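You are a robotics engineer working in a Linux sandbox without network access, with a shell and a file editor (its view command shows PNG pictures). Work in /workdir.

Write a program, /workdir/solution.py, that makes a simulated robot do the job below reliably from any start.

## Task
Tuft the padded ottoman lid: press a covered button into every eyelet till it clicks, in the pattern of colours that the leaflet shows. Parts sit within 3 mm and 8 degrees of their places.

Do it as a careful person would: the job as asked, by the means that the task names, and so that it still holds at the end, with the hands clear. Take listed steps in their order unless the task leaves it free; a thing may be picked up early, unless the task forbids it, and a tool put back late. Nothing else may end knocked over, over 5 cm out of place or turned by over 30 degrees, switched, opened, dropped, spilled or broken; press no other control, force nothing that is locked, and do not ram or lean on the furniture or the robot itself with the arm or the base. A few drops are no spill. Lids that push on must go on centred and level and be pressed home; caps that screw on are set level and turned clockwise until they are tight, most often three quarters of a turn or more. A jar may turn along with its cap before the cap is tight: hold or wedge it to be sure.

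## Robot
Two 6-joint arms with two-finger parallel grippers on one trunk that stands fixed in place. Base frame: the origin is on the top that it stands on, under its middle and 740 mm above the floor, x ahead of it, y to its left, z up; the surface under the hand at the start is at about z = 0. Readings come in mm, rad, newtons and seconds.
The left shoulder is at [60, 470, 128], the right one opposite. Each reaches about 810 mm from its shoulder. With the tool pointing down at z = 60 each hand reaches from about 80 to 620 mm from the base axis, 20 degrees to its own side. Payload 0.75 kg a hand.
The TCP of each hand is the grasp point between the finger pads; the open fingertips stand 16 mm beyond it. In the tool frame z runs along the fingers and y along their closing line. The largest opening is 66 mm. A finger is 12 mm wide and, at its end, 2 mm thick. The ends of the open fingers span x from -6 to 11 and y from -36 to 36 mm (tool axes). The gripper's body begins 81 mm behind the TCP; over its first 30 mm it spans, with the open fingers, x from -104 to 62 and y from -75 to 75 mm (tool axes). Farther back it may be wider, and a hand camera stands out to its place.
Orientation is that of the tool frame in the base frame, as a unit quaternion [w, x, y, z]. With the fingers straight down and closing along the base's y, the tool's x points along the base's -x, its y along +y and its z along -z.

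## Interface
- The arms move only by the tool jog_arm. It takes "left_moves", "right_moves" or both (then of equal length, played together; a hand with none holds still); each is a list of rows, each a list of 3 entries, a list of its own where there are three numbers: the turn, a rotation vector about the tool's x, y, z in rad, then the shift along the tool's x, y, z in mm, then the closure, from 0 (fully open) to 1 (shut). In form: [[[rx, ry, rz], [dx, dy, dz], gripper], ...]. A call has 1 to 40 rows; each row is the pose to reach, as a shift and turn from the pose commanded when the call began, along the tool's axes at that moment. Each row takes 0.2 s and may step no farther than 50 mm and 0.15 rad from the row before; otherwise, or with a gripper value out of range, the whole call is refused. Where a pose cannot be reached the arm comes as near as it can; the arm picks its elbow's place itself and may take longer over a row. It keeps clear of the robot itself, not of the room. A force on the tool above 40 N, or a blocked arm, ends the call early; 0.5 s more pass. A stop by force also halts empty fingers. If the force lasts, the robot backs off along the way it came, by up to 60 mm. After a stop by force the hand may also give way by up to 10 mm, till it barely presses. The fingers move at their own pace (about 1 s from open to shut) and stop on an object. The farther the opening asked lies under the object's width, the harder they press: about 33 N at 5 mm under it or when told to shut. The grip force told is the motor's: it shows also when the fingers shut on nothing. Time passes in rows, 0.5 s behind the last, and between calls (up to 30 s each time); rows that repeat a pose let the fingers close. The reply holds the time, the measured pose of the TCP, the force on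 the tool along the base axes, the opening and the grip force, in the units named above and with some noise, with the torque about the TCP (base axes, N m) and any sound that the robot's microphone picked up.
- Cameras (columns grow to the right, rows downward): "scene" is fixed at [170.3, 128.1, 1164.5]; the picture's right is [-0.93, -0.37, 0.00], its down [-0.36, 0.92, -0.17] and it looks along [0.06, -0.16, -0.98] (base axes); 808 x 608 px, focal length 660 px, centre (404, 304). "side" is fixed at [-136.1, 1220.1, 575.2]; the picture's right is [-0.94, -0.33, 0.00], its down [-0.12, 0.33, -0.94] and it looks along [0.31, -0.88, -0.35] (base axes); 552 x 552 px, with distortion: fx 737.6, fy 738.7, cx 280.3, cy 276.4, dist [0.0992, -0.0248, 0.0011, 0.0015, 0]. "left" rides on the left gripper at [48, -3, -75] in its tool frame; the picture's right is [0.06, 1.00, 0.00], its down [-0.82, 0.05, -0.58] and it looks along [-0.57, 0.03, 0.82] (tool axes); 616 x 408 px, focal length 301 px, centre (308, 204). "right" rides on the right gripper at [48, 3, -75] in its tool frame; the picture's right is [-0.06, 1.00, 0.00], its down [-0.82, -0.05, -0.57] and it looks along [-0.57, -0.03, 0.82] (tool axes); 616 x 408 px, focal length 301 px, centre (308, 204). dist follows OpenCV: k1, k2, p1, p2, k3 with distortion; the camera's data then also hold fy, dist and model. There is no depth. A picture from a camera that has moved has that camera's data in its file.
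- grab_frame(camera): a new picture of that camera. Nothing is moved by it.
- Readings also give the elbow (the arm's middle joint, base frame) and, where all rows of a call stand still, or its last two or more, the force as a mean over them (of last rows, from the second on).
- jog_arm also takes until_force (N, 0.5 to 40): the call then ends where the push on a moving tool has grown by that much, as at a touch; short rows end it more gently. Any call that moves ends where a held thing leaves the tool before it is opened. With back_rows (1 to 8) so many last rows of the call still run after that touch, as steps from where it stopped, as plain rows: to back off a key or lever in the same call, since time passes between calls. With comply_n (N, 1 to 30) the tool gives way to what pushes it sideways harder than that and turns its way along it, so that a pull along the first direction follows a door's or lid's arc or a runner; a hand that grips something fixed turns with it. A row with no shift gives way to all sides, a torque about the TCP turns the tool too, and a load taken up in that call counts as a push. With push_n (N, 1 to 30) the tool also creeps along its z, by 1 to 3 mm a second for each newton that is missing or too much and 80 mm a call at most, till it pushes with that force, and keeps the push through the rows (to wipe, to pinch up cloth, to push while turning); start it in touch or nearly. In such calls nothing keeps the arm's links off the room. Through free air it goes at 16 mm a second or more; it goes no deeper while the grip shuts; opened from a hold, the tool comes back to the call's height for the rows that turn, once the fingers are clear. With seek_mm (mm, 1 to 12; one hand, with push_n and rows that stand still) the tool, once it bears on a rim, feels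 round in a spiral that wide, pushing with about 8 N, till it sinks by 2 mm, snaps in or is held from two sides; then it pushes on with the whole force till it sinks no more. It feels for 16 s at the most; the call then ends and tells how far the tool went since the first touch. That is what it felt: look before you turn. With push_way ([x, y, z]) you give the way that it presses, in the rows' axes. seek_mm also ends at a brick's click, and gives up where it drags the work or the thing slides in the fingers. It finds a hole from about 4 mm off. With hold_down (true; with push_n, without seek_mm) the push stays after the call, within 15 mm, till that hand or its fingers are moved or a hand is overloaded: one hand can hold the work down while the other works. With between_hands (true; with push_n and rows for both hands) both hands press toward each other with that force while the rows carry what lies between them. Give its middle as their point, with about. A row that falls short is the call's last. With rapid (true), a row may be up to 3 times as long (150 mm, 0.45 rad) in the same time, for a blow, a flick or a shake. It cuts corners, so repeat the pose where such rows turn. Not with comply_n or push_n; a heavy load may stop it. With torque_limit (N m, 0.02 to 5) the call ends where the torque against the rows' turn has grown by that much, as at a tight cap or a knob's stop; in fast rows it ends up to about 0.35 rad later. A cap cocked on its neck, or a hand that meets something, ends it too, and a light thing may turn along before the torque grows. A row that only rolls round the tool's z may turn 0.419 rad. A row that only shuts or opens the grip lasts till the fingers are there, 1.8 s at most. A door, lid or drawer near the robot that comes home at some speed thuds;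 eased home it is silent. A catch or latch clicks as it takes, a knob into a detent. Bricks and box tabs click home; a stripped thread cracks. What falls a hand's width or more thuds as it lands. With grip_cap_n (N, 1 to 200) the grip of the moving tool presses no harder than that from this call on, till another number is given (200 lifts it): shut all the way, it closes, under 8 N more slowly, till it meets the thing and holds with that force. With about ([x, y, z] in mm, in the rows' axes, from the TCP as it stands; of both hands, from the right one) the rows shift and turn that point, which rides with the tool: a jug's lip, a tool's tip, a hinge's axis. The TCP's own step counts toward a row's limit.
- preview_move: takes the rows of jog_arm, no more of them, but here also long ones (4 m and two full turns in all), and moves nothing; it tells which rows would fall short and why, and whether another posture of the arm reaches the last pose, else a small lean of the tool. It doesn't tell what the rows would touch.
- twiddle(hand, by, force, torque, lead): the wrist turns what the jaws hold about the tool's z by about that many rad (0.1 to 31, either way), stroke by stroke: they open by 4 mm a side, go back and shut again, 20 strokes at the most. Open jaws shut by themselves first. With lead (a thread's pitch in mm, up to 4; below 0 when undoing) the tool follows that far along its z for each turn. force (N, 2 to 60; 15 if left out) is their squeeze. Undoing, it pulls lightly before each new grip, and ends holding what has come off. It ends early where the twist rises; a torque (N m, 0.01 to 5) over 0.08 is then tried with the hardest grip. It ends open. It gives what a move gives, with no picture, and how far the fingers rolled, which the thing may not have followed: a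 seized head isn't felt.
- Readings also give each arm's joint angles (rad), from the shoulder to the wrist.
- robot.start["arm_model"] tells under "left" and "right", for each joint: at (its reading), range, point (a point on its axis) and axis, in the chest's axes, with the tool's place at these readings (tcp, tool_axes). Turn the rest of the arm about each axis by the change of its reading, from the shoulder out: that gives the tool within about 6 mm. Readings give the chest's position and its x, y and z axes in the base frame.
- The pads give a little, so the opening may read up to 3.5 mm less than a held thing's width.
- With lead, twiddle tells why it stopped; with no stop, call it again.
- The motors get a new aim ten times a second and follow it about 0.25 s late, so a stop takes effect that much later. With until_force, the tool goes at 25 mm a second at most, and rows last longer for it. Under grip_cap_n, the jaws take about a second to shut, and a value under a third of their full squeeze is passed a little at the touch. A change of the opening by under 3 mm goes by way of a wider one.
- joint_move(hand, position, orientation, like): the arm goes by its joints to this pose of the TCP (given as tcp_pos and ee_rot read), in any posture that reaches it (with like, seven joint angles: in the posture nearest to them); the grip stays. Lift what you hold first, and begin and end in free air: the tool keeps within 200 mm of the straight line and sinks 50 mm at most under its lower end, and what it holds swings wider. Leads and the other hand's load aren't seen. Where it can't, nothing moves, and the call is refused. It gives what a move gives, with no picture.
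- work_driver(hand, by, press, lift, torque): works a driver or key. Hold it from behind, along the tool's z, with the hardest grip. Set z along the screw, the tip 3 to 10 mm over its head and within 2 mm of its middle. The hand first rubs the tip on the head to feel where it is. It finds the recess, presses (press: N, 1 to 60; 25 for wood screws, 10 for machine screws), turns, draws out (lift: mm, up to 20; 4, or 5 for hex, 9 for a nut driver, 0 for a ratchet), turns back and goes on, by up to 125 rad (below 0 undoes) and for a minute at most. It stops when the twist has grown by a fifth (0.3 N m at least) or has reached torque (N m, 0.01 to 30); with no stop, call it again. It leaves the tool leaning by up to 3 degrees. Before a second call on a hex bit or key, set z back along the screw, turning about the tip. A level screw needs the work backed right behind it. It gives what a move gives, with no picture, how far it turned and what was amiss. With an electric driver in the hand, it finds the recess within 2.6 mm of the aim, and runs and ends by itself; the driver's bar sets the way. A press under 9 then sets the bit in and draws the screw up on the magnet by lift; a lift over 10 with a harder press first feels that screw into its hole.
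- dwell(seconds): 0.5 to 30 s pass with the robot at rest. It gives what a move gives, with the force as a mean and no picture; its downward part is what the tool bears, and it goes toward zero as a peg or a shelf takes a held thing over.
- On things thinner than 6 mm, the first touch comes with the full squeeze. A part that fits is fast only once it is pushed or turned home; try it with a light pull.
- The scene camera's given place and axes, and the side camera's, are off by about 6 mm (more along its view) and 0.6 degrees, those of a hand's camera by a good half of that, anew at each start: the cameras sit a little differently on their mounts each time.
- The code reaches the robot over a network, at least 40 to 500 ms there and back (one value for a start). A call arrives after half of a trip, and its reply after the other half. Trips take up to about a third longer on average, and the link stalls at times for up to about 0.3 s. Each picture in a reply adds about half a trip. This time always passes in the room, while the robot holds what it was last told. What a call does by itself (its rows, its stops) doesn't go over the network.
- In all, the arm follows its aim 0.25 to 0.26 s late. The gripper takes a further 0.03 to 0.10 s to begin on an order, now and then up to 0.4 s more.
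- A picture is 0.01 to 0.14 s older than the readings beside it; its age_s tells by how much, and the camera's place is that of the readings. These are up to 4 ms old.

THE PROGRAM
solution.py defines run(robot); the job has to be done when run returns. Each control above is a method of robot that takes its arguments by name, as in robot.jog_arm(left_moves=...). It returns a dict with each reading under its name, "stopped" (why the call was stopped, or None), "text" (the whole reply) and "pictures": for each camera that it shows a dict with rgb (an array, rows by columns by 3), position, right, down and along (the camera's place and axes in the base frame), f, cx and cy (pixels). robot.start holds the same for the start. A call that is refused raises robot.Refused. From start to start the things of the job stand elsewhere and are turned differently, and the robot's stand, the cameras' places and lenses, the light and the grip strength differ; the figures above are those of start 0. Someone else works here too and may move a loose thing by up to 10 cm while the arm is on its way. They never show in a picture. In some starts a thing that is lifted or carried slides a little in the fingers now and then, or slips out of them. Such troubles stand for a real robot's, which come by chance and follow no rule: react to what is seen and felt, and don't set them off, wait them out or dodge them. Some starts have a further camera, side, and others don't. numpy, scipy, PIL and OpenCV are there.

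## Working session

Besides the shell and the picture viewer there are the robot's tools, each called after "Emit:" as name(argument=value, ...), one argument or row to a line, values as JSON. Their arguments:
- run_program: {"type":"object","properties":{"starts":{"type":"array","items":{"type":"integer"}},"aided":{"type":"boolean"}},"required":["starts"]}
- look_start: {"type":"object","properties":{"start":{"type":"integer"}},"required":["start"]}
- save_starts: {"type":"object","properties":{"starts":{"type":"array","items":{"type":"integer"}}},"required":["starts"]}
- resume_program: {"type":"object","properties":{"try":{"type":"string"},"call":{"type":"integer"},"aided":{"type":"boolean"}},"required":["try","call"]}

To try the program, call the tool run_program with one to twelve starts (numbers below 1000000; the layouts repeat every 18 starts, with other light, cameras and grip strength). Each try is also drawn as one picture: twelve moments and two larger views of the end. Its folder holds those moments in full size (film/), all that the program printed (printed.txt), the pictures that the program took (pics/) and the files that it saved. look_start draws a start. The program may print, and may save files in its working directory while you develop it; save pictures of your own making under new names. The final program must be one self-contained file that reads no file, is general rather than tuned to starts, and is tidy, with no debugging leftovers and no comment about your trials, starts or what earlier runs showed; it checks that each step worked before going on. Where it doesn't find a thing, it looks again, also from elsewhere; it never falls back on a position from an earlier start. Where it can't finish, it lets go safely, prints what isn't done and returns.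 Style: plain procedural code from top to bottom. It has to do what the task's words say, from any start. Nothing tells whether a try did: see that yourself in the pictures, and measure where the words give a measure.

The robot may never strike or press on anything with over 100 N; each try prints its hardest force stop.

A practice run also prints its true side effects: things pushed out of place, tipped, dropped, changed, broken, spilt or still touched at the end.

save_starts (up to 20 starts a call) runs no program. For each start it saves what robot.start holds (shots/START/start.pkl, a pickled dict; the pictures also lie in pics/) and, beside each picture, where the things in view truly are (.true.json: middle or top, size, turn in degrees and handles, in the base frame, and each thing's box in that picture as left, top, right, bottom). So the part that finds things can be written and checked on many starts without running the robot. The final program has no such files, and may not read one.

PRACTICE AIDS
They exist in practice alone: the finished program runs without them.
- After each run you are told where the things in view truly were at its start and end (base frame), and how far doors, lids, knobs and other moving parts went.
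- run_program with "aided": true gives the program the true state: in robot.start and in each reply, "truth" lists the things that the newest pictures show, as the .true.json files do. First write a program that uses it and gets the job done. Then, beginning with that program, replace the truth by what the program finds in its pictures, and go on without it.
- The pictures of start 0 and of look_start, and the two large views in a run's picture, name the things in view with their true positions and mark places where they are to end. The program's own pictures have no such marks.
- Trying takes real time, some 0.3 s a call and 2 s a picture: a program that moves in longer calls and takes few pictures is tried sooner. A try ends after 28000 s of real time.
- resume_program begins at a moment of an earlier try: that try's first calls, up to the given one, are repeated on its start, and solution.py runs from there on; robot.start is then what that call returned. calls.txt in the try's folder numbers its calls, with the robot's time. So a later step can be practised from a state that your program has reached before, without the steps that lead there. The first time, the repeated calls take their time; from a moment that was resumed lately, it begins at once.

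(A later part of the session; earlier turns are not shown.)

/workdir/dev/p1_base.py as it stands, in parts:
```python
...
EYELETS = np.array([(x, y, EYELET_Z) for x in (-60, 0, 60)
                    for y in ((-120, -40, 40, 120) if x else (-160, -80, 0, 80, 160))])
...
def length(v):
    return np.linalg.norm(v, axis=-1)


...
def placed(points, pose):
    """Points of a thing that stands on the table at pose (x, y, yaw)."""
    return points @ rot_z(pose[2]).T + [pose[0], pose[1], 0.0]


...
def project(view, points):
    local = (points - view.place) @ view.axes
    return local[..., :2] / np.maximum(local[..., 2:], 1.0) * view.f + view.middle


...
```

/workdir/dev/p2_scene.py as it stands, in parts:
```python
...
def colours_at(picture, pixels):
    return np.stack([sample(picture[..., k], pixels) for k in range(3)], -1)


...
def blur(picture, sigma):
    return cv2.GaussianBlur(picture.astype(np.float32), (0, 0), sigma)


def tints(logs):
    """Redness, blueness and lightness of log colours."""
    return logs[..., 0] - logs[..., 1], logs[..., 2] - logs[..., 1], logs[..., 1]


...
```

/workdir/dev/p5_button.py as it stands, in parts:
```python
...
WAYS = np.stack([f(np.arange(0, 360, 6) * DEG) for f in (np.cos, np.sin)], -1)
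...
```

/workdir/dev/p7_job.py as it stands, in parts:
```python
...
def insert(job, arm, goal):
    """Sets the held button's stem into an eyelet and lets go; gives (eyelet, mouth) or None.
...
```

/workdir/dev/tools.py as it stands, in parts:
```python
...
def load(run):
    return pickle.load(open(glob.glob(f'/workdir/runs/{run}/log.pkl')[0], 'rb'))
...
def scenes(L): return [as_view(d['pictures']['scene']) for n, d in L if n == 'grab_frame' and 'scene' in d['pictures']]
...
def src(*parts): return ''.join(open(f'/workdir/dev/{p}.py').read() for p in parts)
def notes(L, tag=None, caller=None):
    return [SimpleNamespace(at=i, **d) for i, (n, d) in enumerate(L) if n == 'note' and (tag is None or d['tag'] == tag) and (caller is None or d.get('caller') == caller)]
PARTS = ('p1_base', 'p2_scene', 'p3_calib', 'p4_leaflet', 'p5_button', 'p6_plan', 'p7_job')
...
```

```bash
cd /workdir; cat dev/p2_scene.py dev/p3_calib.py dev/p4_leaflet.py
```

```text
# ---------------------------------------------------------------- the view from above

CELL = 2.0
MAP_X, MAP_Y = np.meshgrid(np.arange(720, 0, -CELL), np.arange(680, -680, -CELL), indexing="ij")
MAP_Z = 22.0


def sample(picture, pixels):
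    """A one-channel picture's values at pixels (column, row)."""
    return map_coordinates(picture, [pixels[..., 1], pixels[..., 0]], order=1, mode="nearest")


def colours_at(picture, pixels):
    return np.stack([sample(picture[..., k], pixels) for k in range(3)], -1)


def map_points(z):
    return np.stack([MAP_X, MAP_Y, np.full(MAP_X.shape, z)], -1)


def map_cells(view, points):
    """The cells (column, row) of the map in which the scene camera shows the points."""
    flat = points + (view.place - points) * (MAP_Z - points[..., 2:]) / (view.place[2] - points[..., 2:])
    return np.stack([MAP_Y[0, 0] - flat[..., 1], MAP_X[0, 0] - flat[..., 0]], -1) / CELL


def map_point(view, cell, z):
    """The point at height z that a cell of the map shows."""
    flat = np.array([MAP_X[0, 0] - cell[1] * CELL, MAP_Y[0, 0] - cell[0] * CELL, MAP_Z])
    return flat + (view.place - flat) * (z - MAP_Z) / (view.place[2] - MAP_Z)


def top_map(view):
    """The picture as a map of the table, in log colours, and which cells it covers."""
    pixels = project(view, map_points(MAP_Z)).astype(np.float32)
    rgb = cv2.remap(view.rgb, pixels, None, cv2.INTER_LINEAR, borderMode=cv2.BORDER_REPLICATE)
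    covered = np.all((pixels > 1) & (pixels < np.array(view.rgb.shape[1::-1]) - 2), -1)
    return np.log(rgb + 4), covered


def blur(picture, sigma):
    return cv2.GaussianBlur(picture.astype(np.float32), (0, 0), sigma)


def tints(logs):
    """Redness, blueness and lightness of log colours."""
    return logs[..., 0] - logs[..., 1], logs[..., 2] - logs[..., 1], logs[..., 1]


def best_pose(view, picture, points, weights, middle, reach, step):
    """The pose of a thing at which the map's values at its points, weighted, are highest."""
    step = np.array([step, step, step / length(points[:, :2]).max()])
    for _ in range(4):
        x, y = grid(*(m + np.arange(-r, r + s / 2, s) for m, r, s in zip(middle[:2], reach, step)))
        shifts = np.stack([x, y, 0 * x], -1)[:, None]
        yaws = middle[2] + np.arange(-reach[2], reach[2] + step[2] / 2, step[2])
        scores = np.array([sample(picture, map_cells(view, points @ rot_z(yaw).T + shifts)) @ weights
                           for yaw in yaws])
        i, j = np.unravel_index(scores.argmax(), scores.shape)
        middle, reach, step = np.array([x[j], y[j], yaws[i]]), step * 1.2, step * 0.4
    return middle, scores[i, j]


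def spots(logs):
    """How much each cell differs from its surroundings, as eyelets and buttons do."""
    return length(blur(logs, 4.5 / CELL) - blur(logs, 13 / CELL))


def find_lid(view, logs):
    """The lid's pose, from its lattice of spots with plain cloth between them."""
    weights = np.r_[np.full(len(EYELETS), 1 / len(EYELETS)), np.full(len(CLOTH), -1 / len(CLOTH))]
    spot = spots(logs)
    pose, score = best_pose(view, np.tanh(spot / 0.35), np.vstack([EYELETS, CLOTH]), weights,
                            (360, 0, 0), (180, 240, 35 * DEG), 7.0)
    if score < 0.2:
        return None
    return best_pose(view, blur(spot, 1.0), EYELETS, np.ones(len(EYELETS)), pose, (8, 8, 2 * DEG), 2.0)[0]


def woodiness(logs):
    """About 0.11 on the bare table, in glare too, and near 0 on paper and cloth."""
    redness, blueness, _ = tints(logs)
    return redness + 0.45 * np.minimum(blueness, 0.15)


def find_leaflet(view, logs, lid):
    """The middle of the leaflet's foot and its yaw, from its outline against the wood."""
    half = LEAFLET_WIDTH / 2
    outline = [(y, 0, 0, 1) for y in np.linspace(-half + 8, half - 8, 18)]
    outline += [(side * half, up, -side, 0) for side in (-1, 1) for up in np.linspace(8, 150, 9)]
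    points = np.array([on_leaflet(y + dy * d, up + dup * d)
                       for y, up, dy, dup in outline for d in (5, -5)])
    paper = blur(np.clip((0.11 - woodiness(logs)) / 0.09, 0, 1), 2 / CELL)
    paper += 0.3 * blur(tints(logs)[2], 2 / CELL)
    pose, score = best_pose(view, paper, points, np.tile([1, -1], len(outline)) / len(outline),
                            (lid[0] + 230, 0, 0), (115, 240, 16 * DEG), 6.0)
    return pose if score > 0.2 else None


def on_leaflet(y, up):
    """A point of the leaflet's face, from the middle of its foot."""
    return np.array([up * np.sin(LEAFLET_LEAN), y, up * np.cos(LEAFLET_LEAN)])


def blobs(mask, least):
    """Outlines of a mask's patches that are at least so many mm thick."""
    size = int(least / CELL) | 1
    mask = cv2.morphologyEx(mask.astype(np.uint8), cv2.MORPH_OPEN, np.ones((size, size), np.uint8))
    return cv2.findContours(mask, cv2.RETR_EXTERNAL, cv2.CHAIN_APPROX_NONE)[0]


def find_blocks(view, logs):
    """The poses of the blocks of pale wood."""
    _, blueness, light = tints(blur(logs, 0.7))
    lighter = light - np.median(light)
    pale = (lighter > 0.15) & (blueness < np.interp(lighter, (0.3, 0.6), (-0.12, -0.045)))
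    blocks = []
    for outline in blobs(cv2.morphologyEx(pale.astype(np.uint8), cv2.MORPH_CLOSE, np.ones((3, 3))), 14):
        corners = np.array([map_point(view, c, BLOCK_SIZE[2] - 4)
                            for c in cv2.boxPoints(cv2.minAreaRect(outline))])
        long, short = sorted(np.diff(corners[:3], axis=0), key=length, reverse=True)
        if abs(length(long) - BLOCK_SIZE[0]) < 25 and abs(length(short) - BLOCK_SIZE[1]) < 25:
            blocks.append(np.r_[corners.mean(0)[:2], np.arctan2(long[1], long[0])])
    return blocks


def cover(view, points, grow):
    """The cells of the map that a convex thing with these corners hides."""
    mask = np.zeros(MAP_X.shape, np.uint8)
    hull = cv2.convexHull(np.round(map_cells(view, points)).astype(np.int32))
    cv2.fillConvexPoly(mask, hull, 1)
    cv2.polylines(mask, [hull], True, 1, max(1, int(2 * grow / CELL)))
    return mask > 0


def box_corners(pose, size):
    return placed(np.array(list(itertools.product((-0.5, 0.5), (-0.5, 0.5), (0, 1)))) * size, pose)


def robot_cover(job, view):
    hidden = cover(view, np.array([(0, 0, 0), (0, 0, 60.0)]), 56)
    for arm in job.arms:
        foot, elbow = arm.shoulder * [1, 1, 0], true_pose(arm, arm.q)[2]
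        hidden |= cover(view, foot[None], 102) | cover(view, np.array([foot, arm.shoulder]), 70)
        hidden |= cover(view, np.array([arm.shoulder, elbow]), 55)
        hidden |= cover(view, np.vstack([arm_spheres(arm, arm.q, arm.gap)[0], elbow]), 45)
    return hidden


def find_clutter(view, logs, unknown, lid):
    """Boxes (pose, size) round whatever else stands about; big things count as tall."""
    outlined = cv2.dilate(spots(logs), np.ones((13, 13))) > 0.2
    logs = blur(logs, 1.5)
    redness, blueness, _ = tints(logs)
    other = ((woodiness(logs) < 0.04) & (blueness < 0.09)) | (redness < -0.2) | (blueness < -0.25)
    other &= outlined & unknown & (MAP_X < WALL_X - 20)
    joined = cv2.morphologyEx(other.astype(np.uint8), cv2.MORPH_CLOSE, np.ones((7, 7)))
    boxes = []
    for outline in blobs(joined, 14):
        x, y, w, h = cv2.boundingRect(outline)
        size = np.array([h * CELL, w * CELL, 25.0])
        middle = map_point(view, (x + w / 2, y + h / 2), 8.0)
        if size[:2].min() > 30 and size[:2].max() > 70:
            behind = np.array([0, 100.0, 0])
            middle, size = middle + np.sign(middle[1] - lid[1]) * behind / 2, size + behind + [0, 0, 245]
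        boxes.append(((*middle[:2], 0.0), size))
    return boxes


def greyness(logs):
    redness, blueness, _ = tints(logs)
    return np.clip(1 - np.maximum(redness - 0.02, -0.1 - redness) / 0.08, 0, 1) \
        * np.clip(1 - np.maximum(-blueness, blueness - 0.15) / 0.08, 0, 1)


def colour_marks(logs):
    """For each colour of button, a measure that is about 1 higher on it than round it."""
    redness, blueness, light = tints(logs)
    return {"red": np.clip((redness - 0.1) / 0.45, 0, 1.2) * (blueness > -0.25),
            "blue": np.clip((blueness - 0.05) / 0.3, 0, 1.2) * (redness > -0.45),
            "white": np.maximum(greyness(logs) * (0.5 + 1.5 * (light - blur(light, 20 / CELL))), 0)}


def round_about(picture, radius, count, share):
    """For each cell, a quantile of the values on a circle round it."""
    turns = np.arange(count) * 2 * np.pi / count
    steps = np.round(np.c_[np.cos(turns), np.sin(turns)] * radius / CELL).astype(int)
    return np.sort([np.roll(picture, step, (0, 1)) for step in steps], 0)[int(share * count)]


def find_buttons(job, view, logs, open_ground):
    """Whatever looks like a button, the likeliest first; the lid's white board is left out."""
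    found, marks = [], colour_marks(logs)
    marks["white"] *= (~cover(view, box_corners(job.lid, (*LID_SIZE[:2], 30)), 1)
                       | cover(view, box_corners(job.lid, (200, 390, 50))[1::2], 0))
    supports = [box(job.lid, PADDING_SIZE)] + [box(pose, BLOCK_SIZE) for pose in job.blocks], []
    for colour, mark in marks.items():
        mark = blur(mark, 0.8)
        around = round_about(mark, 18, 16, 0.7)
        score = blur(round_about(mark, 6, 8, 0.3) - around, 1.2) * open_ground
        peaks = (score > 0.2) & (score == cv2.dilate(score, np.ones((9, 9))))
        for row, column in np.argwhere(peaks):
            ray = [map_point(view, (column, row), z) for z in (57.0, 28.0, 22.0)]
            under = [room_at(point - 12 * UP, supports) < 0 for point in ray[:2]]
            found.append(SimpleNamespace(colour=colour, score=score[row, column], axis=-UP,
                                         centre=ray[(under + [True]).index(True)]))
    found.sort(key=lambda b: -b.score)
    return [b for k, b in enumerate(found)
            if all(length(b.centre - other.centre) > 17 for other in found[:k])]


def times_near(places, button):
    return sum(length((place - button.centre)[:2]) < 15 for place in places)


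def likeliest(job, buttons):
    """As many of the likeliest buttons of each colour as are still to be used."""
    seats = placed(EYELETS, job.lid)[job.seated]
    for button in buttons:
        button.score *= 0.55 ** times_near(job.empty_places, button) * (not times_near(seats, button))
    buttons = sorted((b for b in buttons if b.score > 0.2), key=lambda b: -b.score)
    if job.pattern is None:
        return buttons[:len(EYELETS)]
    return [b for k, b in enumerate(buttons)
            if sum(other.colour == b.colour for other in buttons[:k]) < len(free_eyelets(job, b.colour))]


def free_eyelets(job, colour):
    return [k for k, wanted in enumerate(job.pattern) if wanted == colour and not job.seated[k]]


def survey(job):
    """Finds lid, leaflet, blocks, buttons and clutter in a new picture from above."""
    view = take_picture(job, "scene")
    if job.scene is not None:
        view.place, view.axes = job.scene
    logs, covered = top_map(view)
    lid = find_lid(view, logs)
    if lid is None:
        return None
    logs -= np.median(logs[cover(view, box_corners(lid, (150, 340, 45)), 0)], 0)
    leaflet = find_leaflet(view, logs, lid)
    if leaflet is None:
        return None
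    if job.lid is None or length(placed(EYELETS, lid) - placed(EYELETS, job.lid)).max() > 18:
        job.lid = lid
    job.leaflet, job.blocks = leaflet, find_blocks(view, logs)

    face = np.array([on_leaflet(side * LEAFLET_WIDTH / 2, up) for side in (-1, 1) for up in (0, 330)])
    face = placed(face, leaflet)
    ground = covered & ~robot_cover(job, view) & ~cover(view, face, 0)
    unknown = ground & ~cover(view, np.vstack([face, face * [1, 1, 0]]), 25)
    for pose, size in [(lid, LID_SIZE)] + [(pose, BLOCK_SIZE) for pose in job.blocks]:
        unknown &= ~cover(view, box_corners(pose, size), 8)
    buttons = find_buttons(job, view, logs, ground & (np.abs(MAP_Y) < 620) & (MAP_X < 690))
    for button in buttons:
        unknown &= ~cover(view, button.centre[None], 20 * (button.score > 0.45))
    job.clutter = find_clutter(view, logs, unknown, lid)
    tall = [box(pose, size) for pose, size in job.clutter if size[2] > 50], []
    job.loose = likeliest(job, [b for b in buttons if room_at(b.centre, tall) > 5])
    return view


def true_scene_camera(job, view, seen_lid):
    """Corrects the scene camera's pose so that it shows the eyelets where the hands do."""
    spot = spots(top_map(view)[0])
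    rows, columns = grid(np.arange(-4, 5), np.arange(-4, 5))
    pixels = []
    for cell in map_cells(view, placed(EYELETS, seen_lid)):
        near = cell + np.c_[columns, rows]
        weights = np.maximum(sample(spot, near) - 0.5 * sample(spot, near).max(), 0)
        pixels.append(project(view, map_point(view, weights @ near / weights.sum(), EYELET_Z)))
    true = resected(view, placed(EYELETS, job.lid), pixels, (5, 5, 10), 0.008)
    job.scene = true.place, true.axes


# ---------------------------------------------------------------- calibrating on the eyelets

def goldness(rgb):
    return ((rgb[..., 0] + rgb[..., 1]) / 2 - rgb[..., 2]) / (rgb.max(-1) + 15)


def find_rings(view):
    """The middles of the whole, free eyelet rings in a hand's picture; they are gold or glare."""
    rgb = blur(view.rgb, 0.7)
    cloth = cv2.medianBlur(rgb.astype(np.uint8), 91).astype(np.float32)
    lighter = np.log((rgb.mean(-1) + 4) / (cloth.mean(-1) + 4))
    brass = goldness(rgb) - goldness(cloth) + 0.75 * np.maximum(lighter, 0)
    height, width = brass.shape
    found = []
    for level in (0.24, 0.18, 0.31, 0.13):
        mask = (brass > level).astype(np.uint8)
        for outline in cv2.findContours(mask, cv2.RETR_EXTERNAL, cv2.CHAIN_APPROX_NONE)[0]:
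            x, y, w, h = cv2.boundingRect(outline)
            if len(outline) < 24 or min(x, y, width - x - w, height - y - h) < 1:
                continue
            rim = at_height(view, outline[:, 0].astype(float), EYELET_Z)[:, :2]
            middle = np.array(cv2.fitEllipse(rim.astype(np.float32))[0])
            radii = length(rim - middle)
            pixel = project(view, np.r_[middle, EYELET_Z])
            if (abs(radii.mean() / EYELET_RADIUS - 1) < 0.25 and radii.std() < 0.07 * EYELET_RADIUS
                    and all(length(pixel - other) > 5 for other in found)):
                found.append(pixel)
    return np.array(found).reshape(-1, 2)


def match_rings(view, pixels, lid, within):
    """Which eyelets the rings are, allowing a common shift: (eyelets, pixels, shift)."""
    offsets = (at_height(view, pixels, EYELET_Z)[:, None] - placed(EYELETS, lid))[..., :2]
    best, best_score = (np.zeros(0, int), pixels[:0], np.zeros(2)), -np.inf
    for shift in offsets[length(offsets) < within]:
        misses = length(offsets - shift)
        near = misses.min(1) < 0.15 * within + 4
        score = near.sum() - length(shift) / within
        if score > best_score:
            which = misses.argmin(1)[near]
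            best, best_score = (which, pixels[near], offsets[near, which].mean(0)), score
    return best


def on_hand(arm, view, errors):
    """The hand's camera in the tool frame."""
    place, axes = mount(arm, errors)
    return SimpleNamespace(f=view.f, middle=view.middle, place=place, axes=axes)


def find_finger_corners(arm, views):
    """The pixels of the open fingers' tips, which are dark and stay put while the rest moves."""
    grey = np.median([view.rgb.mean(-1) for view in views], 0)
    window = np.stack(np.meshgrid(*[np.arange(-24, 24, 0.25)] * 2), -1)
    seen = []
    for side, expected in zip((-1, 1), project(on_hand(arm, views[0], arm.errors), FINGER_CORNERS)):
        patch = sample(grey, expected + window)
        dark = patch <= np.mean(np.percentile(patch, (5, 70)))
        parts, stats = cv2.connectedComponentsWithStats(dark.astype(np.uint8))[1:3]
        finger = window[parts == 1 + stats[1:, cv2.CC_STAT_AREA].argmax()]
        seen.append(expected + finger[np.argmin(finger @ [side, 1.0])] - [side * 0.6, 0.6])
    return np.array(seen)


def cloth_tint(views, lid):
    """The colour cast of the lid's grey cloth in these views."""
    logs = []
    for view in views:
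        pixels = project(view, placed(CLOTH, lid))
        pixels = pixels[np.all((pixels > 5) & (pixels < view.middle * [1.95, 0.65]), 1)]
        logs += list(np.log(colours_at(blur(view.rgb, 2), pixels) + 4))
    return np.median(logs - np.mean(logs, 1, keepdims=True), 0)


def adjust(job, rings, fingers, lid_guess):
    """Fits both arms' errors and the lid's pose to all sightings; gives the rms in px."""
    spread = np.r_[[0.035] * 6, [0.02] * 6, 2, 2, 3, [0.006] * 3, [3.5] * 3]
    spread = np.r_[spread, spread, 15, 15, 0.03]
    prior = np.r_[np.zeros(42), lid_guess]

    def misses(x):
        left, right, lid = np.split(prior + x * spread, [21, 42])
        errors, eyelets = {"left": left, "right": right}, placed(EYELETS, lid)
        return np.concatenate(
            [project(hand_camera(arm, view, errors[arm.name]), eyelets[which]) - pixels
             for arm, view, which, pixels in rings]
            + [(project(on_hand(arm, view, errors[arm.name]), FINGER_CORNERS) - pixels) / 3
               for arm, view, pixels in fingers]).ravel()

    x = (np.r_[job.arms[0].errors, job.arms[1].errors, job.lid] - prior) / spread
    x = least_squares(lambda x: np.r_[misses(x) / 3, x], x, max_nfev=6).x
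    x = least_squares(lambda x: np.r_[2 * np.arcsinh(misses(x)), x], x, max_nfev=12).x
    job.arms[0].errors, job.arms[1].errors, job.lid = np.split(prior + x * spread, [21, 42])
    return np.sqrt(np.mean(np.minimum(misses(x) ** 2, 25)))


# Where on the lid to look (toward the arm's own side), from how far, heading and lean.
LID_VIEWS = [((-20, 100), 175, 0, -5), ((-20, 90), 250, 55, 5), ((0, 0), 260, 25, 35),
             ((-30, 120), 240, 0, -25), ((-10, 60), 250, -60, 15), ((20, 110), 220, -105, -10),
             ((30, -40), 210, -15, 30)]


def calibrate(job):
    """Looks at the eyelets with both hands, to learn where the hands truly are."""
    rings, fingers, lid_guess = [], [], job.lid
    for arm in job.arms:
        views = []
        for (x, y), distance, heading, lean in LID_VIEWS:
            target = placed(np.array([x, -arm.sign * y, EYELET_Z]), job.lid)
            options = viewpoints(job, arm, target, distance, 18 * DEG)
            view = view_from(job, arm, options,
                             np.abs(options.heading + arm.sign * heading * DEG) / (10 * DEG)
                             + np.abs(options.lean - lean * DEG) / (5 * DEG))
            if view is None:
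                continue
            which, pixels, _ = match_rings(view, find_rings(view), job.lid, 35)
            if len(which) >= 2:
                views.append(view)
                rings.append((arm, view, which, pixels))
                adjust(job, rings, fingers, lid_guess)
        if len(views) < 4:
            return False
        fingers.append((arm, views[0], find_finger_corners(arm, views)))
        arm.tint = cloth_tint([hand_camera(arm, view) for view in views], job.lid)
    return adjust(job, rings, fingers, lid_guess) < 1.5


# ---------------------------------------------------------------- reading the leaflet

PANEL = (-135.0, 70.0)


def colour_of(logs):
    """The name of a log colour that is given relative to the lid's cloth."""
    redness, blueness, _ = tints(logs)
    if max(redness, blueness) > 0.28:
        return "red" if redness > blueness else "blue"
    return "white" if blueness > -0.3 else None


def read_panel(job, view):
    """The colour of each eyelet in the leaflet's drawing from above; None if it is unclear."""
    up, y = np.meshgrid(PANEL[1] + np.arange(-60, 60, 0.5), PANEL[0] + np.arange(-90, 90, 0.5),
                        indexing="ij")
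    pixels = project(view, placed(np.moveaxis(on_leaflet(y, up), 0, -1), job.leaflet))
    logs = np.log(cv2.remap(view.rgb, pixels.astype(np.float32), None, cv2.INTER_LINEAR) + 4)
    spot = np.tanh(length(blur(logs, 3) - blur(logs, 10)) / 0.3)
    column, row, scale, slant = grid(np.arange(140, 221, 1.5), np.arange(85, 156, 1.5),
                                     np.arange(0.53, 0.62, 0.015), np.arange(-2, 3) * 1.5 * DEG)
    drawn = np.vstack([EYELETS, CLOTH]) @ rot_z(slant) * scale[:, None, None]
    cells = drawn[..., 1::-1] + np.c_[column, row][:, None]
    values = sample(spot, cells)
    best = np.argmax(values[:, :len(EYELETS)].mean(1) - values[:, len(EYELETS):].mean(1))
    colours = colours_at(blur(logs, 2), cells[best])
    colours = colours[:len(EYELETS)] - np.median(colours[len(EYELETS):], 0)
    names = [colour_of(colour) for colour in colours]
    if any(name is None or (name == "white" and colour[1] < 0.3) for name, colour in zip(names, colours)):
        return None
    return names


def read_pattern(job):
    """Looks at the leaflet until two views of it agree; gives the colours or None."""
    target = placed(on_leaflet(*PANEL), job.leaflet)
    square = rot_z(job.leaflet[2]) @ [np.cos(LEAFLET_LEAN), 0, -np.sin(LEAFLET_LEAN)]
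    readings = []
    for arm in job.arms[::-1]:
        for distance, aside in ((230, 0), (270, 15), (200, -15), (310, -25)):
            options = viewpoints(job, arm, target, distance, 21 * DEG)
            view = view_from(job, arm, options,
                             angle(options.sight, rot_z(aside * DEG) @ square) / (5 * DEG))
            names = view and read_panel(job, view)
            if names in readings:
                return names
            readings += [names] if names else []
    return None
```

```bash
cd /workdir; cat dev/p5_button.py dev/p6_plan.py dev/harness.py; cat tmp/t25.py
```

```text
# ---------------------------------------------------------------- a button in a hand's picture

# Profiles of head and stem: (distance along the axis, radius).
HEAD = np.array([(UNDERSIDE, 12.0), (4.4, 13.15), (-3.8, 12.95), (-6.0, 9.9), (-8.0, 3.0)])
STEM = np.array([(UNDERSIDE, STEM_RADIUS), (STEM_TIP - 1.3, STEM_RADIUS), (STEM_TIP, 1.8)])
WAYS = np.stack([f(np.arange(0, 360, 6) * DEG) for f in (np.cos, np.sin)], -1)
# The tilts at which a button comes to rest: on its stem, on stem and rim, on its rim, on its dome.
ON_STEM, PROPPED, ON_RIM, ON_DOME = 0.0, 59 * DEG, 97 * DEG, 165 * DEG


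def surface(centre, axis, profile):
    circle = WAYS[::2] @ frame(axis).T[:2]
    return (centre + profile[:, :1, None] * axis + profile[:, 1:, None] * circle).reshape(-1, 3)


def resting_height(axis):
    """How high a button's centre is when it rests on the table; the top of its dome gives."""
    return -surface(np.zeros(3), axis, np.vstack([HEAD[:-1], STEM]))[:, 2].min()


def all_round(tilt):
    """Evenly spread directions that all have this tilt."""
    return tilted(tilt, np.linspace(0, 2 * np.pi, 1 + int(26 * np.sin(tilt)), endpoint=False))


def lying_poses(eye, centre):
    """Poses that a loose button may have which a camera at `eye` shows at `centre`.

    Those that need a prop have a handicap. On the table, the tilt tells the height.
    """
    tilts = [(tilt, 0) for tilt in (ON_STEM, PROPPED, ON_RIM, ON_DOME, np.pi)]
    poses = []
    for tilt, handicap in tilts + [(tilt * DEG, 0.1) for tilt in (44, 77, 116, 134, 150)]:
        lower = (centre[2] - resting_height(tilted(tilt, 0.0))) * (centre[2] < MAP_Z + 3)
        poses += [(centre - lower * (eye - centre) / (eye - centre)[2], axis, handicap)
                  for axis in all_round(tilt)]
    return poses


def beyond(pixels, shape):
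    """How far pixels lie outside the convex hull of the pixels `shape`."""
    return (pixels @ WAYS.T - (shape @ WAYS.T).max(0)).max(-1)


def rim_of(shape, spacing):
    """Evenly spaced points on a convex hull, and their outward normals."""
    hull = cv2.convexHull(shape.astype(np.float32))[:, 0].astype(float)
    sides = np.roll(hull, -1, 0) - hull
    ends = np.cumsum(length(sides))
    along = np.arange(0, ends[-1], spacing)
    k = np.searchsorted(ends, along)
    points = hull[k] + sides[k] - unit(sides[k]) * (ends[k] - along)[:, None]
    return points, unit(sides[k]) @ [[0, -1], [1, 0]]


def faces(view, centre, axis):
    """Whether the camera sees the side of the head that bears the stem."""
    return axis @ (view.place - centre) > UNDERSIDE


def areas(view, centre, axis, spacing):
    """Evenly spaced pixels well inside what is visible of the head and of the stem."""
    head, stem = (project(view, surface(centre, axis, profile)) for profile in (HEAD, STEM))
    pixels = project(view, centre) + spacing * np.stack(grid(*[np.arange(-16, 17)] * 2), -1)
    off_head, off_stem = beyond(pixels, head) / spacing, beyond(pixels, stem) / spacing
    if faces(view, centre, axis):
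        return pixels[(off_head < -1) & (off_stem > 0.5)], pixels[off_stem < 0]
    return pixels[off_head < -0.5], pixels[(off_stem < 0) & (off_head > 0)]


def outlines(view, centre, axis, spacing):
    """The visible outline, as (points, normals), of the head and of the stem."""
    head, stem = (project(view, surface(centre, axis, profile)) for profile in (HEAD, STEM))
    (head_rim, head_normals), (stem_rim, stem_normals) = rim_of(head, spacing), rim_of(stem, spacing)
    if faces(view, centre, axis):
        free, shown = beyond(head_rim, stem) > 1, np.full(len(stem_rim), True)
    else:
        free, shown = np.full(len(head_rim), True), beyond(stem_rim, head) > 1
    return (head_rim[free], head_normals[free]), (stem_rim[shown], stem_normals[shown])


def cropped(view, point, radius):
    """The part of a view round a point; the picture's border is repeated where it ends."""
    corner = np.round(project(view, point)) - radius
    rgb = cv2.warpAffine(view.rgb, np.c_[np.eye(2), -corner], (2 * radius, 2 * radius),
                         borderMode=cv2.BORDER_REPLICATE)
    return SimpleNamespace(**{**vars(view), "rgb": rgb, "middle": view.middle - corner})


def cues(view, colour):
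    """How much each pixel looks like a head of that colour, and like brass."""
    logs = np.log(blur(view.rgb, 0.6) + 4) - view.tint
    head = greyness(logs) if colour == "white" else colour_marks(logs)[colour]
    return np.clip(head, 0, 1), np.clip((-tints(logs)[1] - 0.3) / 0.3, 0, 1)


def rough_pose(view, looks, poses, reach, scale):
    """The best match among the poses (centre, axis, handicap), shifted by up to `reach` mm."""
    soft = blur(view.rgb, 0.5 * scale)
    dy, dx = np.gradient(soft, axis=(0, 1)) / (soft.mean(-1, keepdims=True) + 25) * scale
    edges = np.stack([dx * dx, 2 * dx * dy, dy * dy], -1).sum(-2)
    edges /= edges[..., :1] + edges[..., 2:] + 0.01
    head_look, brass_look = blur(looks[0], 0.5 * scale), blur(looks[1], 0.4 * scale)
    shifts = np.round(np.stack(grid(*[np.arange(-reach, reach + 0.1)] * 2), -1) * scale).astype(int)

    def at(picture, points):
        cells = (np.round(points).astype(int) @ [1, len(soft)])[:, None] + shifts @ [1, len(soft)]
        return np.take(picture.reshape(len(soft) ** 2, *picture.shape[2:]), cells, 0, mode="clip")

    def on_edge(points, normals):
        x, y = normals.T
        return np.einsum("psk,pk->s", at(edges, points), np.c_[x * x, x * y, y * y])

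    def step(look, points, normals):
        return (at(look, points - 1.3 * scale * normals) - at(look, points + 1.5 * scale * normals)).sum(0)

    scores = []
    for centre, axis, handicap in poses:
        head, stem = outlines(view, centre, axis, 2.5 * scale)
        in_head, in_stem = areas(view, centre, axis, 1.6 * scale)
        scores.append((on_edge(*head) + step(head_look, *head)) / len(head[0]) - handicap
                      + (step(brass_look, *stem) + 0.3 * on_edge(*stem) - 0.4 * len(stem[0])) / 18
                      + at(0.5 * head_look - 20 * brass_look, in_head).mean(0)
                      + at(brass_look - 0.5 * head_look - 0.2, in_stem).sum(0) / 30)
    scores -= 0.15 * (length(shifts) / (reach * scale)) ** 2
    k, j = np.unravel_index(scores.argmax(), scores.shape)
    centre, axis, _ = poses[k]
    return view.place + rays(view, project(view, centre) + shifts[j]) * length(centre - view.place), axis


def edge_points(view, look, points, normals, reach):
    """Along each normal that has one within reach, the edge at which the look ends."""
    offsets = np.arange(-reach - 2, reach + 2.1, 0.5)
    lines = points[:, None] + normals[:, None] * offsets[:, None]
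    colours, offsets = colours_at(view.rgb, lines), offsets[2:-2]
    change = length(colours[:, 4:] - colours[:, :-4])
    fading = sample(look, lines[:, :-4]) - sample(look, lines[:, 4:])
    strength = np.tanh(change / (colours[:, 2:-2].mean(-1) + 25) / 0.5) + fading
    peak = np.argmax(strength * np.exp(-0.4 * (offsets / reach) ** 2), 1)
    near = change * (np.abs(np.arange(len(offsets)) - peak[:, None]) <= 3)
    weights = np.maximum(near - 0.6 * near.max(1, keepdims=True), 0) + 1e-9
    found = points + normals * (weights @ offsets / weights.sum(1))[:, None]
    return found[strength[np.arange(len(peak)), peak] > 0.2]


def fit_button(view, colour, poses, reach, doubt):
    """The button of this colour within `reach` mm of one of the poses, or None.

    `doubt` tells by how many mm its distance from the camera may be off.
    """
    middle = np.mean([centre for centre, _, _ in poses], 0)
    scale = view.f / max((middle - view.place) @ view.axes[:, 2], 50)
    view = cropped(view, middle, int((reach + 36) * scale))
    looks = cues(view, colour)
    centre, axis = rough_pose(view, looks, poses, reach, scale)
    sight = frame(unit(centre - view.place))

    def pose(x):
        return centre + sight @ (x[:3] * [3, 3, doubt]), unit(axis + frame(axis)[:, :2] @ x[3:] * 3 * DEG)

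    def misses(x, edges):
        return [beyond(points, project(view, surface(*pose(x), profile))) / scale
                for points, profile in zip(edges, (HEAD, STEM))]

    def softened(x, edges):
        miss = np.concatenate(misses(x, edges)) / 0.3
        return np.r_[np.sign(miss) * np.sqrt(np.log1p(miss ** 2)), x]

    x = np.zeros(5)
    for within in (1.8, 1.2, 0.8):
        parts = outlines(view, *pose(x), 1.2 * scale)
        edges = [edge_points(view, look, *part, within * scale) for look, part in zip(looks, parts)]
        x = least_squares(softened, x, args=(edges,), max_nfev=10).x
    head = parts[0][0]
    share = np.sum(np.abs(misses(x, edges)[0]) < 0.35) / len(head)
    logs = np.log(np.median(colours_at(view.rgb, (head + head.mean(0)) / 2), 0) + 4) - view.tint
    debug(view=view, edges=edges, share=share, logs=logs, pose=pose(x), rough=(centre, axis), colour=colour, poses=poses, reach=reach, doubt=doubt)
    if share < 0.42 or colour_of(logs) != colour:
        return None
    brass = sample(looks[1], areas(view, *pose(x), scale)[1])
    return SimpleNamespace(centre=pose(x)[0], axis=pose(x)[1],
                           stemless=len(brass) > 25 and brass.mean() < 0.15)


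# ---------------------------------------------------------------- planning

# A hold is a button's pose in the tool frame. Its slant is the angle from the fingers to the
# stem, toward the camera: the tool leans by as much over the eyelet, and from about 15 degrees
# on the camera sees the stem's tip.
SLANTS = np.arange(-172.5, 180.1, 7.5) * DEG
ROLLS = rot_z(np.arange(0, 360, 15) * DEG)
APPROACH, HOVER, INSERTED = 40.0, 17.0, 9.0
DETOUR = 14.0  # the cost of laying a button down to take it again


def slanted_hold(slant, depth=12.0, along=0.0):
    """The hold by the point that lies so far along the button's axis, so deep in the fingers."""
    axis = tilted(np.pi - slant, 0.0)
    return SimpleNamespace(centre=np.array([1.0, 0.0, depth]) - along * axis, axis=axis)


def slanted_grip(slants, depth, along, **more):
    return SimpleNamespace(holds=slanted_hold(slants, depth, along), **more,
                           detour=DETOUR + angle(tilted(slants, 0.0), tilted(20 * DEG, 0.0)) / (12 * DEG))


def edge_grip():
    """Pinches the top of a lying head from back and front, which needs no room beside it."""
    askew, side, dip = grid(np.arange(-30, 31, 15) * DEG, (-1, 1), np.arange(0, 31, 15) * DEG)
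    holds = SimpleNamespace(axis=unit(np.c_[np.tan(askew), side, np.tan(dip)]),
                            centre=np.c_[1 + 0 * dip, 0 * dip, 21 - 5 * np.sin(dip)])
    return SimpleNamespace(holds=holds, gap=30.0, width=EDGE, handicap=3.0,
                           detour=DETOUR + 6 + (askew ** 2 + dip ** 2) / (25 * DEG) ** 2)


# A grip is a family of holds, with the fingers' opening before and after they shut. Only a
# button that is held by its rim can go into an eyelet.
RIM, EDGE, STALK = 24.0, 12.0, 6.0
GRIPS = [slanted_grip(SLANTS, depth, 0.0, gap=gap, width=RIM, handicap=handicap)
         for depth, gap, handicap in ((12, 46, 0), (12, 35, 1), (14.5, 46, 1.5), (14.5, 35, 2.5))]
GRIPS += [slanted_grip(SLANTS[np.abs(SLANTS) > 110 * DEG], 12, 17.0, gap=22, width=STALK, handicap=1.0),
          edge_grip()]


def postures(arm, hold, centre, axis):
    """For every roll about its axis, the joint angles that bring a held button to a pose."""
    axes = frame(axis) @ ROLLS @ np.swapaxes(frame(hold.axis), -1, -2)[..., None, :, :]
    return joints_for(arm, centre - (axes @ hold.centre[..., None, :, None])[..., 0], axes)


def working_cost(arm, q, things, gap, least, ample):
    """The cost of postures that must be come down to, with the fingers closing about level."""
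    axes = true_pose(arm, q)[1]
    lean, skew = angle(axes[..., 2], -UP), np.abs(axes[..., 2, 1])
    cost = (lean / (45 * DEG)) ** 4 + (skew / 0.3) ** 2 + 0.3 * strain(shifted(arm, q, APPROACH * UP))
    fit = (lean < 58 * DEG) & (skew < 0.52) & np.isfinite(cost)
    cost[~fit] = np.inf
    cost[fit] += pose_cost(arm, q[fit], things, gap, least, ample)
    return cost


def over_eyelet(job, arm, hold, eyelet):
    """Postures that bring the stem's tip to the mouth of an eyelet, and their cost."""
    q = postures(arm, hold, placed(EYELETS[eyelet], job.lid) + STEM_TIP * UP, -UP)
    return q, working_cost(arm, q, obstacles(job), 40.0, -2.0, 6.0)


def eyelet_costs(job, arm, eyelet):
    """For each slant of the hold, what it costs this arm to fill the eyelet."""
    cost = np.interp(SLANTS / DEG, (-16, 8, 15, 22, 30, 46), (7, 5, 2, 0, 0, 1), np.inf, np.inf)
    fit = np.isfinite(cost)
    cost[fit] += over_eyelet(job, arm, slanted_hold(SLANTS[fit]), eyelet)[1].min(1)
    return cost


def plan_goal(job, button):
    """The free eyelets of the button's colour, with what taking each costs the other buttons."""
    eyelets = free_eyelets(job, button.colour)
    costs = np.array([[eyelet_costs(job, arm, k) for k in eyelets] for arm in job.arms])
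    others = np.zeros((0, len(eyelets)))
    for other in job.loose:
        if other.colour == button.colour and other is not button:
            far = np.array([length(other.centre - arm.shoulder) / 600 for arm in job.arms])
            others = np.vstack([others, np.minimum((costs.min(2) + far[:, None] ** 16).min(0), DETOUR)])
    rests = [np.delete(others, k, 1) for k in range(len(eyelets))]
    extra = np.array([rest[linear_sum_assignment(rest)].sum() for rest in rests])
    extra = 0.7 * (extra - extra.min())
    direct = {arm.name: (cost + extra[:, None]).min(0) for arm, cost in zip(job.arms, costs)}
    return SimpleNamespace(eyelets=eyelets, extra=extra, direct=direct)


def plan_grasp(job, button, goal, arms, grips=GRIPS, least=1.0):
    """The best grasp of a button, counting what is left to do after it; None if there is none."""
    things, plans = obstacles(job, button), []
    for arm, grip in itertools.product(arms, grips):
        q = postures(arm, grip.holds, button.centre, button.axis)
        onward = np.minimum(goal.direct[arm.name] if grip.width == RIM else np.inf, grip.detour)
        cost = working_cost(arm, q, things, grip.gap, least, 7.0) + onward[:, None] + grip.handicap
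        for name, place, tried in job.tried_grasps:
            if name == arm.name and times_near([place], button):
                cost += 3.0 * (length(q - tried) < 0.4)
        k, roll = np.unravel_index(cost.argmin(), cost.shape)
        plans.append(SimpleNamespace(
            cost=cost[k, roll], arm=arm, q=q[k, roll], grip=grip, direct=onward[k] < grip.detour[k],
            hold=SimpleNamespace(centre=grip.holds.centre[k], axis=grip.holds.axis[k])))
    best = min(plans, key=lambda plan: plan.cost)
    return best if np.isfinite(best.cost) else None


def free_spots(job, arms):
    """A few places on the open table that these arms reach well."""
    x, y = grid(np.arange(90, 600, 12), np.arange(-420, 421, 12))
    points = np.c_[x, y, np.full(x.shape, 10.0)]
    room = room_at(points, obstacles(job))
    cost = np.where(room < 35, np.inf, np.clip((90 - room) / 30, 0, 2) ** 2)
    for arm in arms:
        cost += (np.maximum(np.abs(length(points - arm.shoulder) - 410) - 70, 0) / 60) ** 2
    spots = []
    while len(spots) < 6 and np.isfinite(cost.min()):
        spots.append((points[cost.argmin()] * [1, 1, 0], cost.min()))
        cost[length(points - spots[-1][0]) < 60] = np.inf
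    return spots


def plan_lay_down(job, arm, goal):
    """The posture at which to let the held button go so that the next grasp is the best."""
    taker = min(job.arms, key=lambda a: goal.direct[a.name].min() + 4.0 * (a is not arm))
    things, best, best_cost = obstacles(job), None, np.inf
    for rest, tilts, at_least in ((PROPPED, (56, 68), 0), (ON_RIM, (86, 102, 115), DETOUR),
                                  (ON_DOME, (155, 175), DETOUR + 6)):
        for (spot, spot_cost), yaw in itertools.product(free_spots(job, (arm, taker)),
                                                        np.arange(0, 360, 22.5) * DEG):
            axes = tilted(np.array(tilts) * DEG, yaw)
            q = np.vstack([postures(arm, arm.held, spot + resting_height(a) * UP, a) for a in axes])
            cost = working_cost(arm, q, things, 44.0, 0.0, 3.0) + 0.5 * spot_cost
            cost += np.repeat(np.abs(np.array(tilts) - rest / DEG) / 10, len(ROLLS))
            if cost.min() + at_least >= best_cost:
                continue
            axis = tilted(rest, yaw)
            lying = SimpleNamespace(centre=spot + resting_height(axis) * UP, axis=axis)
            onward = plan_grasp(job, lying, goal, [taker], GRIPS[:1])
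            if onward and cost.min() + onward.cost < best_cost:
                best, best_cost = q[cost.argmin()], cost.min() + onward.cost
                debug(lying=lying, cost=best_cost, onward=onward)
    return best


# ================================================================ dev harness
import pickle, time, traceback, sys, copy
np.set_printoptions(precision=1, suppress=True, linewidth=170)
LOG = []; SPY = []; TEXT = []
def pack(rgb): return cv2.imencode('.png', np.asarray(rgb).astype(np.uint8)[..., ::-1])[1].tobytes()
def plain(x):
    if isinstance(x, SimpleNamespace): return SimpleNamespace(**{k: (v.astype(np.uint8) if k == 'rgb' else plain(v)) for k, v in vars(x).items() if k != 'robot'})
    if isinstance(x, (list, tuple)): return [plain(v) for v in x]
    return copy.deepcopy(x)
def note(tag, **kw):
    LOG.append(('note', dict(tag=tag, n=SPY[0].n, t=SPY[0].t, **{k: plain(v) for k, v in kw.items()})))
def debug(**kw):
    f = sys._getframe(1); note(f.f_code.co_name, caller=f.f_back.f_code.co_name, **kw)
def say(*a): TEXT.append('%4d %4.0f ' % (SPY[0].n, SPY[0].t) + ' '.join(str(x) for x in a))
class Spy:
    def __init__(self, robot):
        self.r = robot; self.start = robot.start; self.Refused = robot.Refused; self.truth = {}; self.t = 0; self.n = 0; SPY.append(self)
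        self.keep('start', {}, robot.start)
    def keep(self, name, kw, r):
        d = {k: v for k, v in r.items() if k != 'pictures'}
        d['kw'] = kw; d['n'] = self.n
        d['pictures'] = {c: {**{k: v for k, v in p.items() if k != 'rgb'}, 'png': pack(p['rgb'])} for c, p in (r.get('pictures') or {}).items()}
        self.t = r.get('time_s', self.t)
        LOG.append((name, d))
        if name in ('jog_arm', 'joint_move'):
            odd = [l for l in r['text'].split('\n') if not l.startswith(('left_', 'right_', 'time_s', 'chest', 'left joints', 'right joints', 'heard: snap', 'stops so far'))]
            odd = [l.replace('the force on the tool changed by as much as was asked; the commanded pose now lies on the row', 'touch')[:110] for l in odd]
            if odd: say('   !!', sys._getframe(4).f_code.co_name, sys._getframe(5).f_code.co_name, ' | '.join(odd)[:150])
    def __getattr__(self, name):
        def f(**kw):
            r = getattr(self.r, name)(**kw); self.n += 1; self.keep(name, kw, r); return r
        return f
_move = move
def move(job, arm, stops, *a, **kw):
    q0 = arm.q; c0 = inverse(arm, *arm.aim); trim = arm.trim
    r = _move(job, arm, stops, *a, **kw)
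    note('move', arm=arm.name, q0=q0, c0=c0, stops=np.array(stops), cmd=inverse(arm, *arm.aim), q=arm.q, stopped=not r, kw=kw, trim=trim, caller=sys._getframe(1).f_code.co_name)
    return r
_hand_picture = hand_picture
def hand_picture(job, arm):
    v = _hand_picture(job, arm)
    note('view', arm=arm.name, index=len(LOG) - 1, errors=arm.errors, lid=np.array(job.lid), caller=sys._getframe(1).f_code.co_name, held=arm.held, **{k: x for k, x in vars(v).items() if k != 'rgb'})
    return v
def traced(name, show):
    f = globals()[name]
    def g(*a, **k):
        t = time.process_time(); r = f(*a, **k)
        s = show(r, *a)
        if s is not None: say(name, s)
        return r
    globals()[name] = g
def tilt_of(b): return '%s %s t%.0f y%.0f' % (b.colour, b.centre, angle(b.axis, -UP) / DEG, np.arctan2(b.axis[1], b.axis[0]) / DEG)
def slant_of(h): return h and '%s s%.0f y%.2f' % (h.centre, np.arctan2(h.axis[0], h.axis[2]) / DEG, h.axis[1])
traced('inspect', lambda r, job, arm, b: '%s %s %s' % (r, arm.name, tilt_of(b)))
traced('pick', lambda r, job, b, g: '%s %s %s %s gap %.0f cost %.1f direct %s -> %.1f' % (r, g.arm.name, slant_of(g.hold), {24: 'rim', 6: 'stem', 12: 'edge'}[g.grip.width], g.grip.gap, g.cost, g.direct, g.arm.gap))
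traced('measure_hold', lambda r, arm, v: '%s %s' % (r, slant_of(arm.held)))
traced('hover', lambda r, job, arm, goal: r and '%d %s' % (r[0], r[1] - placed(EYELETS[r[0]], job.lid)) or 'None')
traced('descend', lambda r, job, arm, q, *a: '%.1f %s' % (r, (true_pose(arm, arm.q)[0] - true_pose(arm, q)[0])[:2]))
traced('press', lambda r, *a: str(r))
traced('search', lambda r, *a: str(r and r.centre))
traced('line_up', lambda r, job, arm, start, *a: '%s %s' % (r is not None, forward(arm, arm.q)[0] - forward(arm, start)[0]))
traced('find_mouth', lambda r, *a: None if r is not None else 'None')
traced('travel', lambda r, *a: None if r else 'False')
traced('plan_lay_down', lambda r, *a: str(r is not None))
traced('read_pattern', lambda r, *a: str(r and ''.join(c[0] for c in r)))
traced('calibrate', lambda r, job: '%s %s' % (r, job.lid * [1, 1, 1 / DEG]))
_survey = survey
def survey(job):
    r = _survey(job); note('survey', job=job, ok=r is not None); return r
_work_on = work_on
def work_on(job, button):
    say('---- work_on', button.colour, button.centre, 'score %.2f' % button.score, 'loose', len(job.loose), 'seated', job.seated.sum())
    return _work_on(job, button)
_run = run
def run(robot):
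    spy = Spy(robot); t = time.time()
    try: _run(spy)
    except Exception: traceback.print_exc()
    pickle.dump(LOG, open('log.pkl', 'wb'))
    open('trace.txt', 'w').write('\n'.join(TEXT) + '\n')
    print('t %.0f real %.0f turns %d fails' % (spy.t, time.time() - t, sum('work_on' in l[:25] for l in TEXT)), [l[:40] for l in TEXT if 'False' in l[:32] or 'None' in l[:32]][:12])
import sys; sys.path.insert(0,'/workdir/dev')
from tools import *
exec(src(*PARTS))
ims=[]
for run in sys.argv[1:]:
    L=load(run); v=scenes(L)[-1]; job=notes(L,'survey')[-1].job; v.place,v.axes=job.scene
    logs = np.log(blur(v.rgb, 1.2) + 4)
    cloth = np.median(colours_at(logs, project(v, placed(CLOTH, job.lid))), 0)
    heads = placed(EYELETS, job.lid)[:, None] + np.c_[8.5 * WAYS, np.full(len(WAYS), 11.0)]
    C=np.median(colours_at(logs, project(v, heads)), 1) - cloth
    print(run,job.lid*[1,1,1/DEG],[s.job.lid.round(1)[:2].tolist() for s in notes(L,'survey')[2::6]],''.join((c or '-')[0] for c in colours_on_lid(job,v)),C[[0,1,4]].ravel())
    im,dots=zoom(v,project(v,np.r_[job.lid[:2],40]),150,1.5); dots(project(v,heads[:,::10]),(0,255,0)); ims.append(im)
sheet(ims,4,'tmp/m0.png',1,sys.argv[1:])
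```

```bash
cd /workdir; ls runs | tr '\n' ' '; cat dev/tools.py; cat > tmp/t30.py <<'E'
import sys; sys.path.insert(0,'/workdir/dev')
from tools import *
exec(src(*PARTS))
np.set_printoptions(precision=2,suppress=True,linewidth=170)
for run in sys.argv[1:]:
    L=load(run); job=notes(L,'survey')[-1].job
    for which in (-1,1):
        v=scenes(L)[which]; v.place,v.axes=job.scene
        logs = np.log(blur(v.rgb, 1.2) + 4)
        def ring(r,z): return np.median(colours_at(logs, project(v, placed(EYELETS, job.lid)[:, None] + np.c_[r * WAYS, np.full(len(WAYS), z)])), 1)
        C=ring(8.5,11.)-ring(24,9.)
        w=np.array([p=='white' for p in job.pattern])
        if which==-1: print(run[-7:],'white light',np.sort(C[w,1])[[0,1,-1]],'red min',tints(C)[0][[4,6,8]].min().round(2),'blue min',tints(C)[1][[1,2,10,11]].min().round(2),end=' | ')
        else: print('empty light max',C[:,1].max().round(2),'tint max',length(C-C[:,1:2]).max().round(2))
E
export OMP_NUM_THREADS=1; python3 tmp/t30.py $(ls -d runs/017_*|xargs -n1 basename)
```

```text
002_start0 003_start0 004_start1 005_start0 006_start0 007_start0 007_start1 007_start2 007_start3 007_start4 007_start5 007_start6 007_start7 007_start8 008_start10 008_start11 008_start12 008_start13 008_start14 008_start15 008_start16 008_start17 008_start9 009_start0 010_start3 011_start1 011_start13 012_start1 013_start0 013_start1 013_start10 013_start12 013_start13 013_start16 013_start2 013_start5 015_start10 016_start1 017_start11 017_start14 017_start15 017_start16 017_start17 017_start3 017_start4 017_start5 017_start6 017_start7 017_start8 017_start9 import pickle, glob, json, sys, time, cv2, numpy as np
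from types import SimpleNamespace
sys.path.insert(0, '/workdir/dev')
from view import sheet
np.set_printoptions(precision=2, suppress=True, linewidth=170)
def load(run):
    return pickle.load(open(glob.glob(f'/workdir/runs/{run}/log.pkl')[0], 'rb'))
def rgb_of(p): return cv2.imdecode(np.frombuffer(p['png'], np.uint8), 1)[..., ::-1].astype(np.float32)
def as_view(p):
    l, _, r = np.linalg.svd(np.array([p[k] for k in ("right", "down", "along")]).T)
    return SimpleNamespace(rgb=rgb_of(p) if 'png' in p else np.asarray(p['rgb'], np.float32), f=p['f'], middle=np.array([p['cx'], p['cy']]), place=np.array(p['position'], float), axes=l @ r)
def scenes(L): return [as_view(d['pictures']['scene']) for n, d in L if n == 'grab_frame' and 'scene' in d['pictures']]
def views(L):
    out = []
    for i, (n, d) in enumerate(L):
        if n == 'note' and d['tag'] == 'view':
            v = SimpleNamespace(**d); v.rgb = rgb_of(L[d['index']][1]['pictures'][d['arm']]); v.at = i; v.call = L[d['index']][1]['n']; out.append(v)
    return out
def truth0(k):
    T = {}
    for f in glob.glob(f'/workdir/shots/{k % 18}/pics/*.true.json'):
        for t in json.load(open(f))['things']: T[(t['name'], tuple(t['centre']))] = t
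    return list(T.values())
def u8(x): return np.clip(x, 0, 255).astype(np.uint8)
def src(*parts): return ''.join(open(f'/workdir/dev/{p}.py').read() for p in parts)
def notes(L, tag=None, caller=None):
    return [SimpleNamespace(at=i, **d) for i, (n, d) in enumerate(L) if n == 'note' and (tag is None or d['tag'] == tag) and (caller is None or d.get('caller') == caller)]
PARTS = ('p1_base', 'p2_scene', 'p3_calib', 'p4_leaflet', 'p5_button', 'p6_plan', 'p7_job')
DBG = {}
def debug(**k): DBG.update(k)
def zoom(v, p, half=60, z=3, gamma=1.0):
    M = np.array([[z, 0, z * (half - p[0])], [0, z, z * (half - p[1])]], float)
    im = cv2.warpAffine(v.rgb.astype(np.float32), M, (int(2 * half * z), int(2 * half * z)), flags=cv2.INTER_CUBIC)
    im = u8(255 * (np.maximum(im, 0) / 255) ** gamma).copy()
    def dots(P, col, r=1):
        for q in np.reshape(P, (-1, 2)): cv2.circle(im, tuple(np.round(M @ np.r_[q, 1]).astype(int).tolist()), r, col, -1)
    return im, dots
start11 white light [0.57 0.58 0.62] red min 0.62 blue min 0.48 | empty light max -0.02 tint max 0.17
start14 white light [0.62 0.63 0.7 ] red min 0.65 blue min 0.5 | empty light max 0.03 tint max 0.17
start15 white light [0.44 0.48 0.62] red min 0.63 blue min 0.47 | empty light max 0.0 tint max 0.17
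start16 white light [0.66 0.68 0.75] red min 0.64 blue min 0.48 | empty light max -0.02 tint max 0.17
start17 white light [0.54 0.54 0.68] red min 0.65 blue min 0.48 | empty light max -0.01 tint max 0.09
_start3 white light [0.65 0.65 0.75] red min 0.66 blue min 0.5 | empty light max 0.02 tint max 0.11
_start4 white light [0.32 0.33 0.46] red min 0.61 blue min 0.45 | empty light max -0.0 tint max 0.07
_start5 white light [0.7  0.72 0.77] red min 0.71 blue min 0.51 | empty light max 0.06 tint max 0.2
_start6 white light [0.58 0.59 0.65] red min 0.66 blue min 0.5 | empty light max -0.0 tint max 0.18
_start7 white light [0.41 0.45 0.73] red min 0.62 blue min 0.47 | empty light max -0.04 tint max 0.05
_start8 white light [0.58 0.61 0.72] red min 0.69 blue min 0.51 | empty light max -0.05 tint max 0.21
_start9 white light [0.43 0.46 0.56] red min 0.62 blue min 0.46 | empty light max -0.05 tint max 0.1
```

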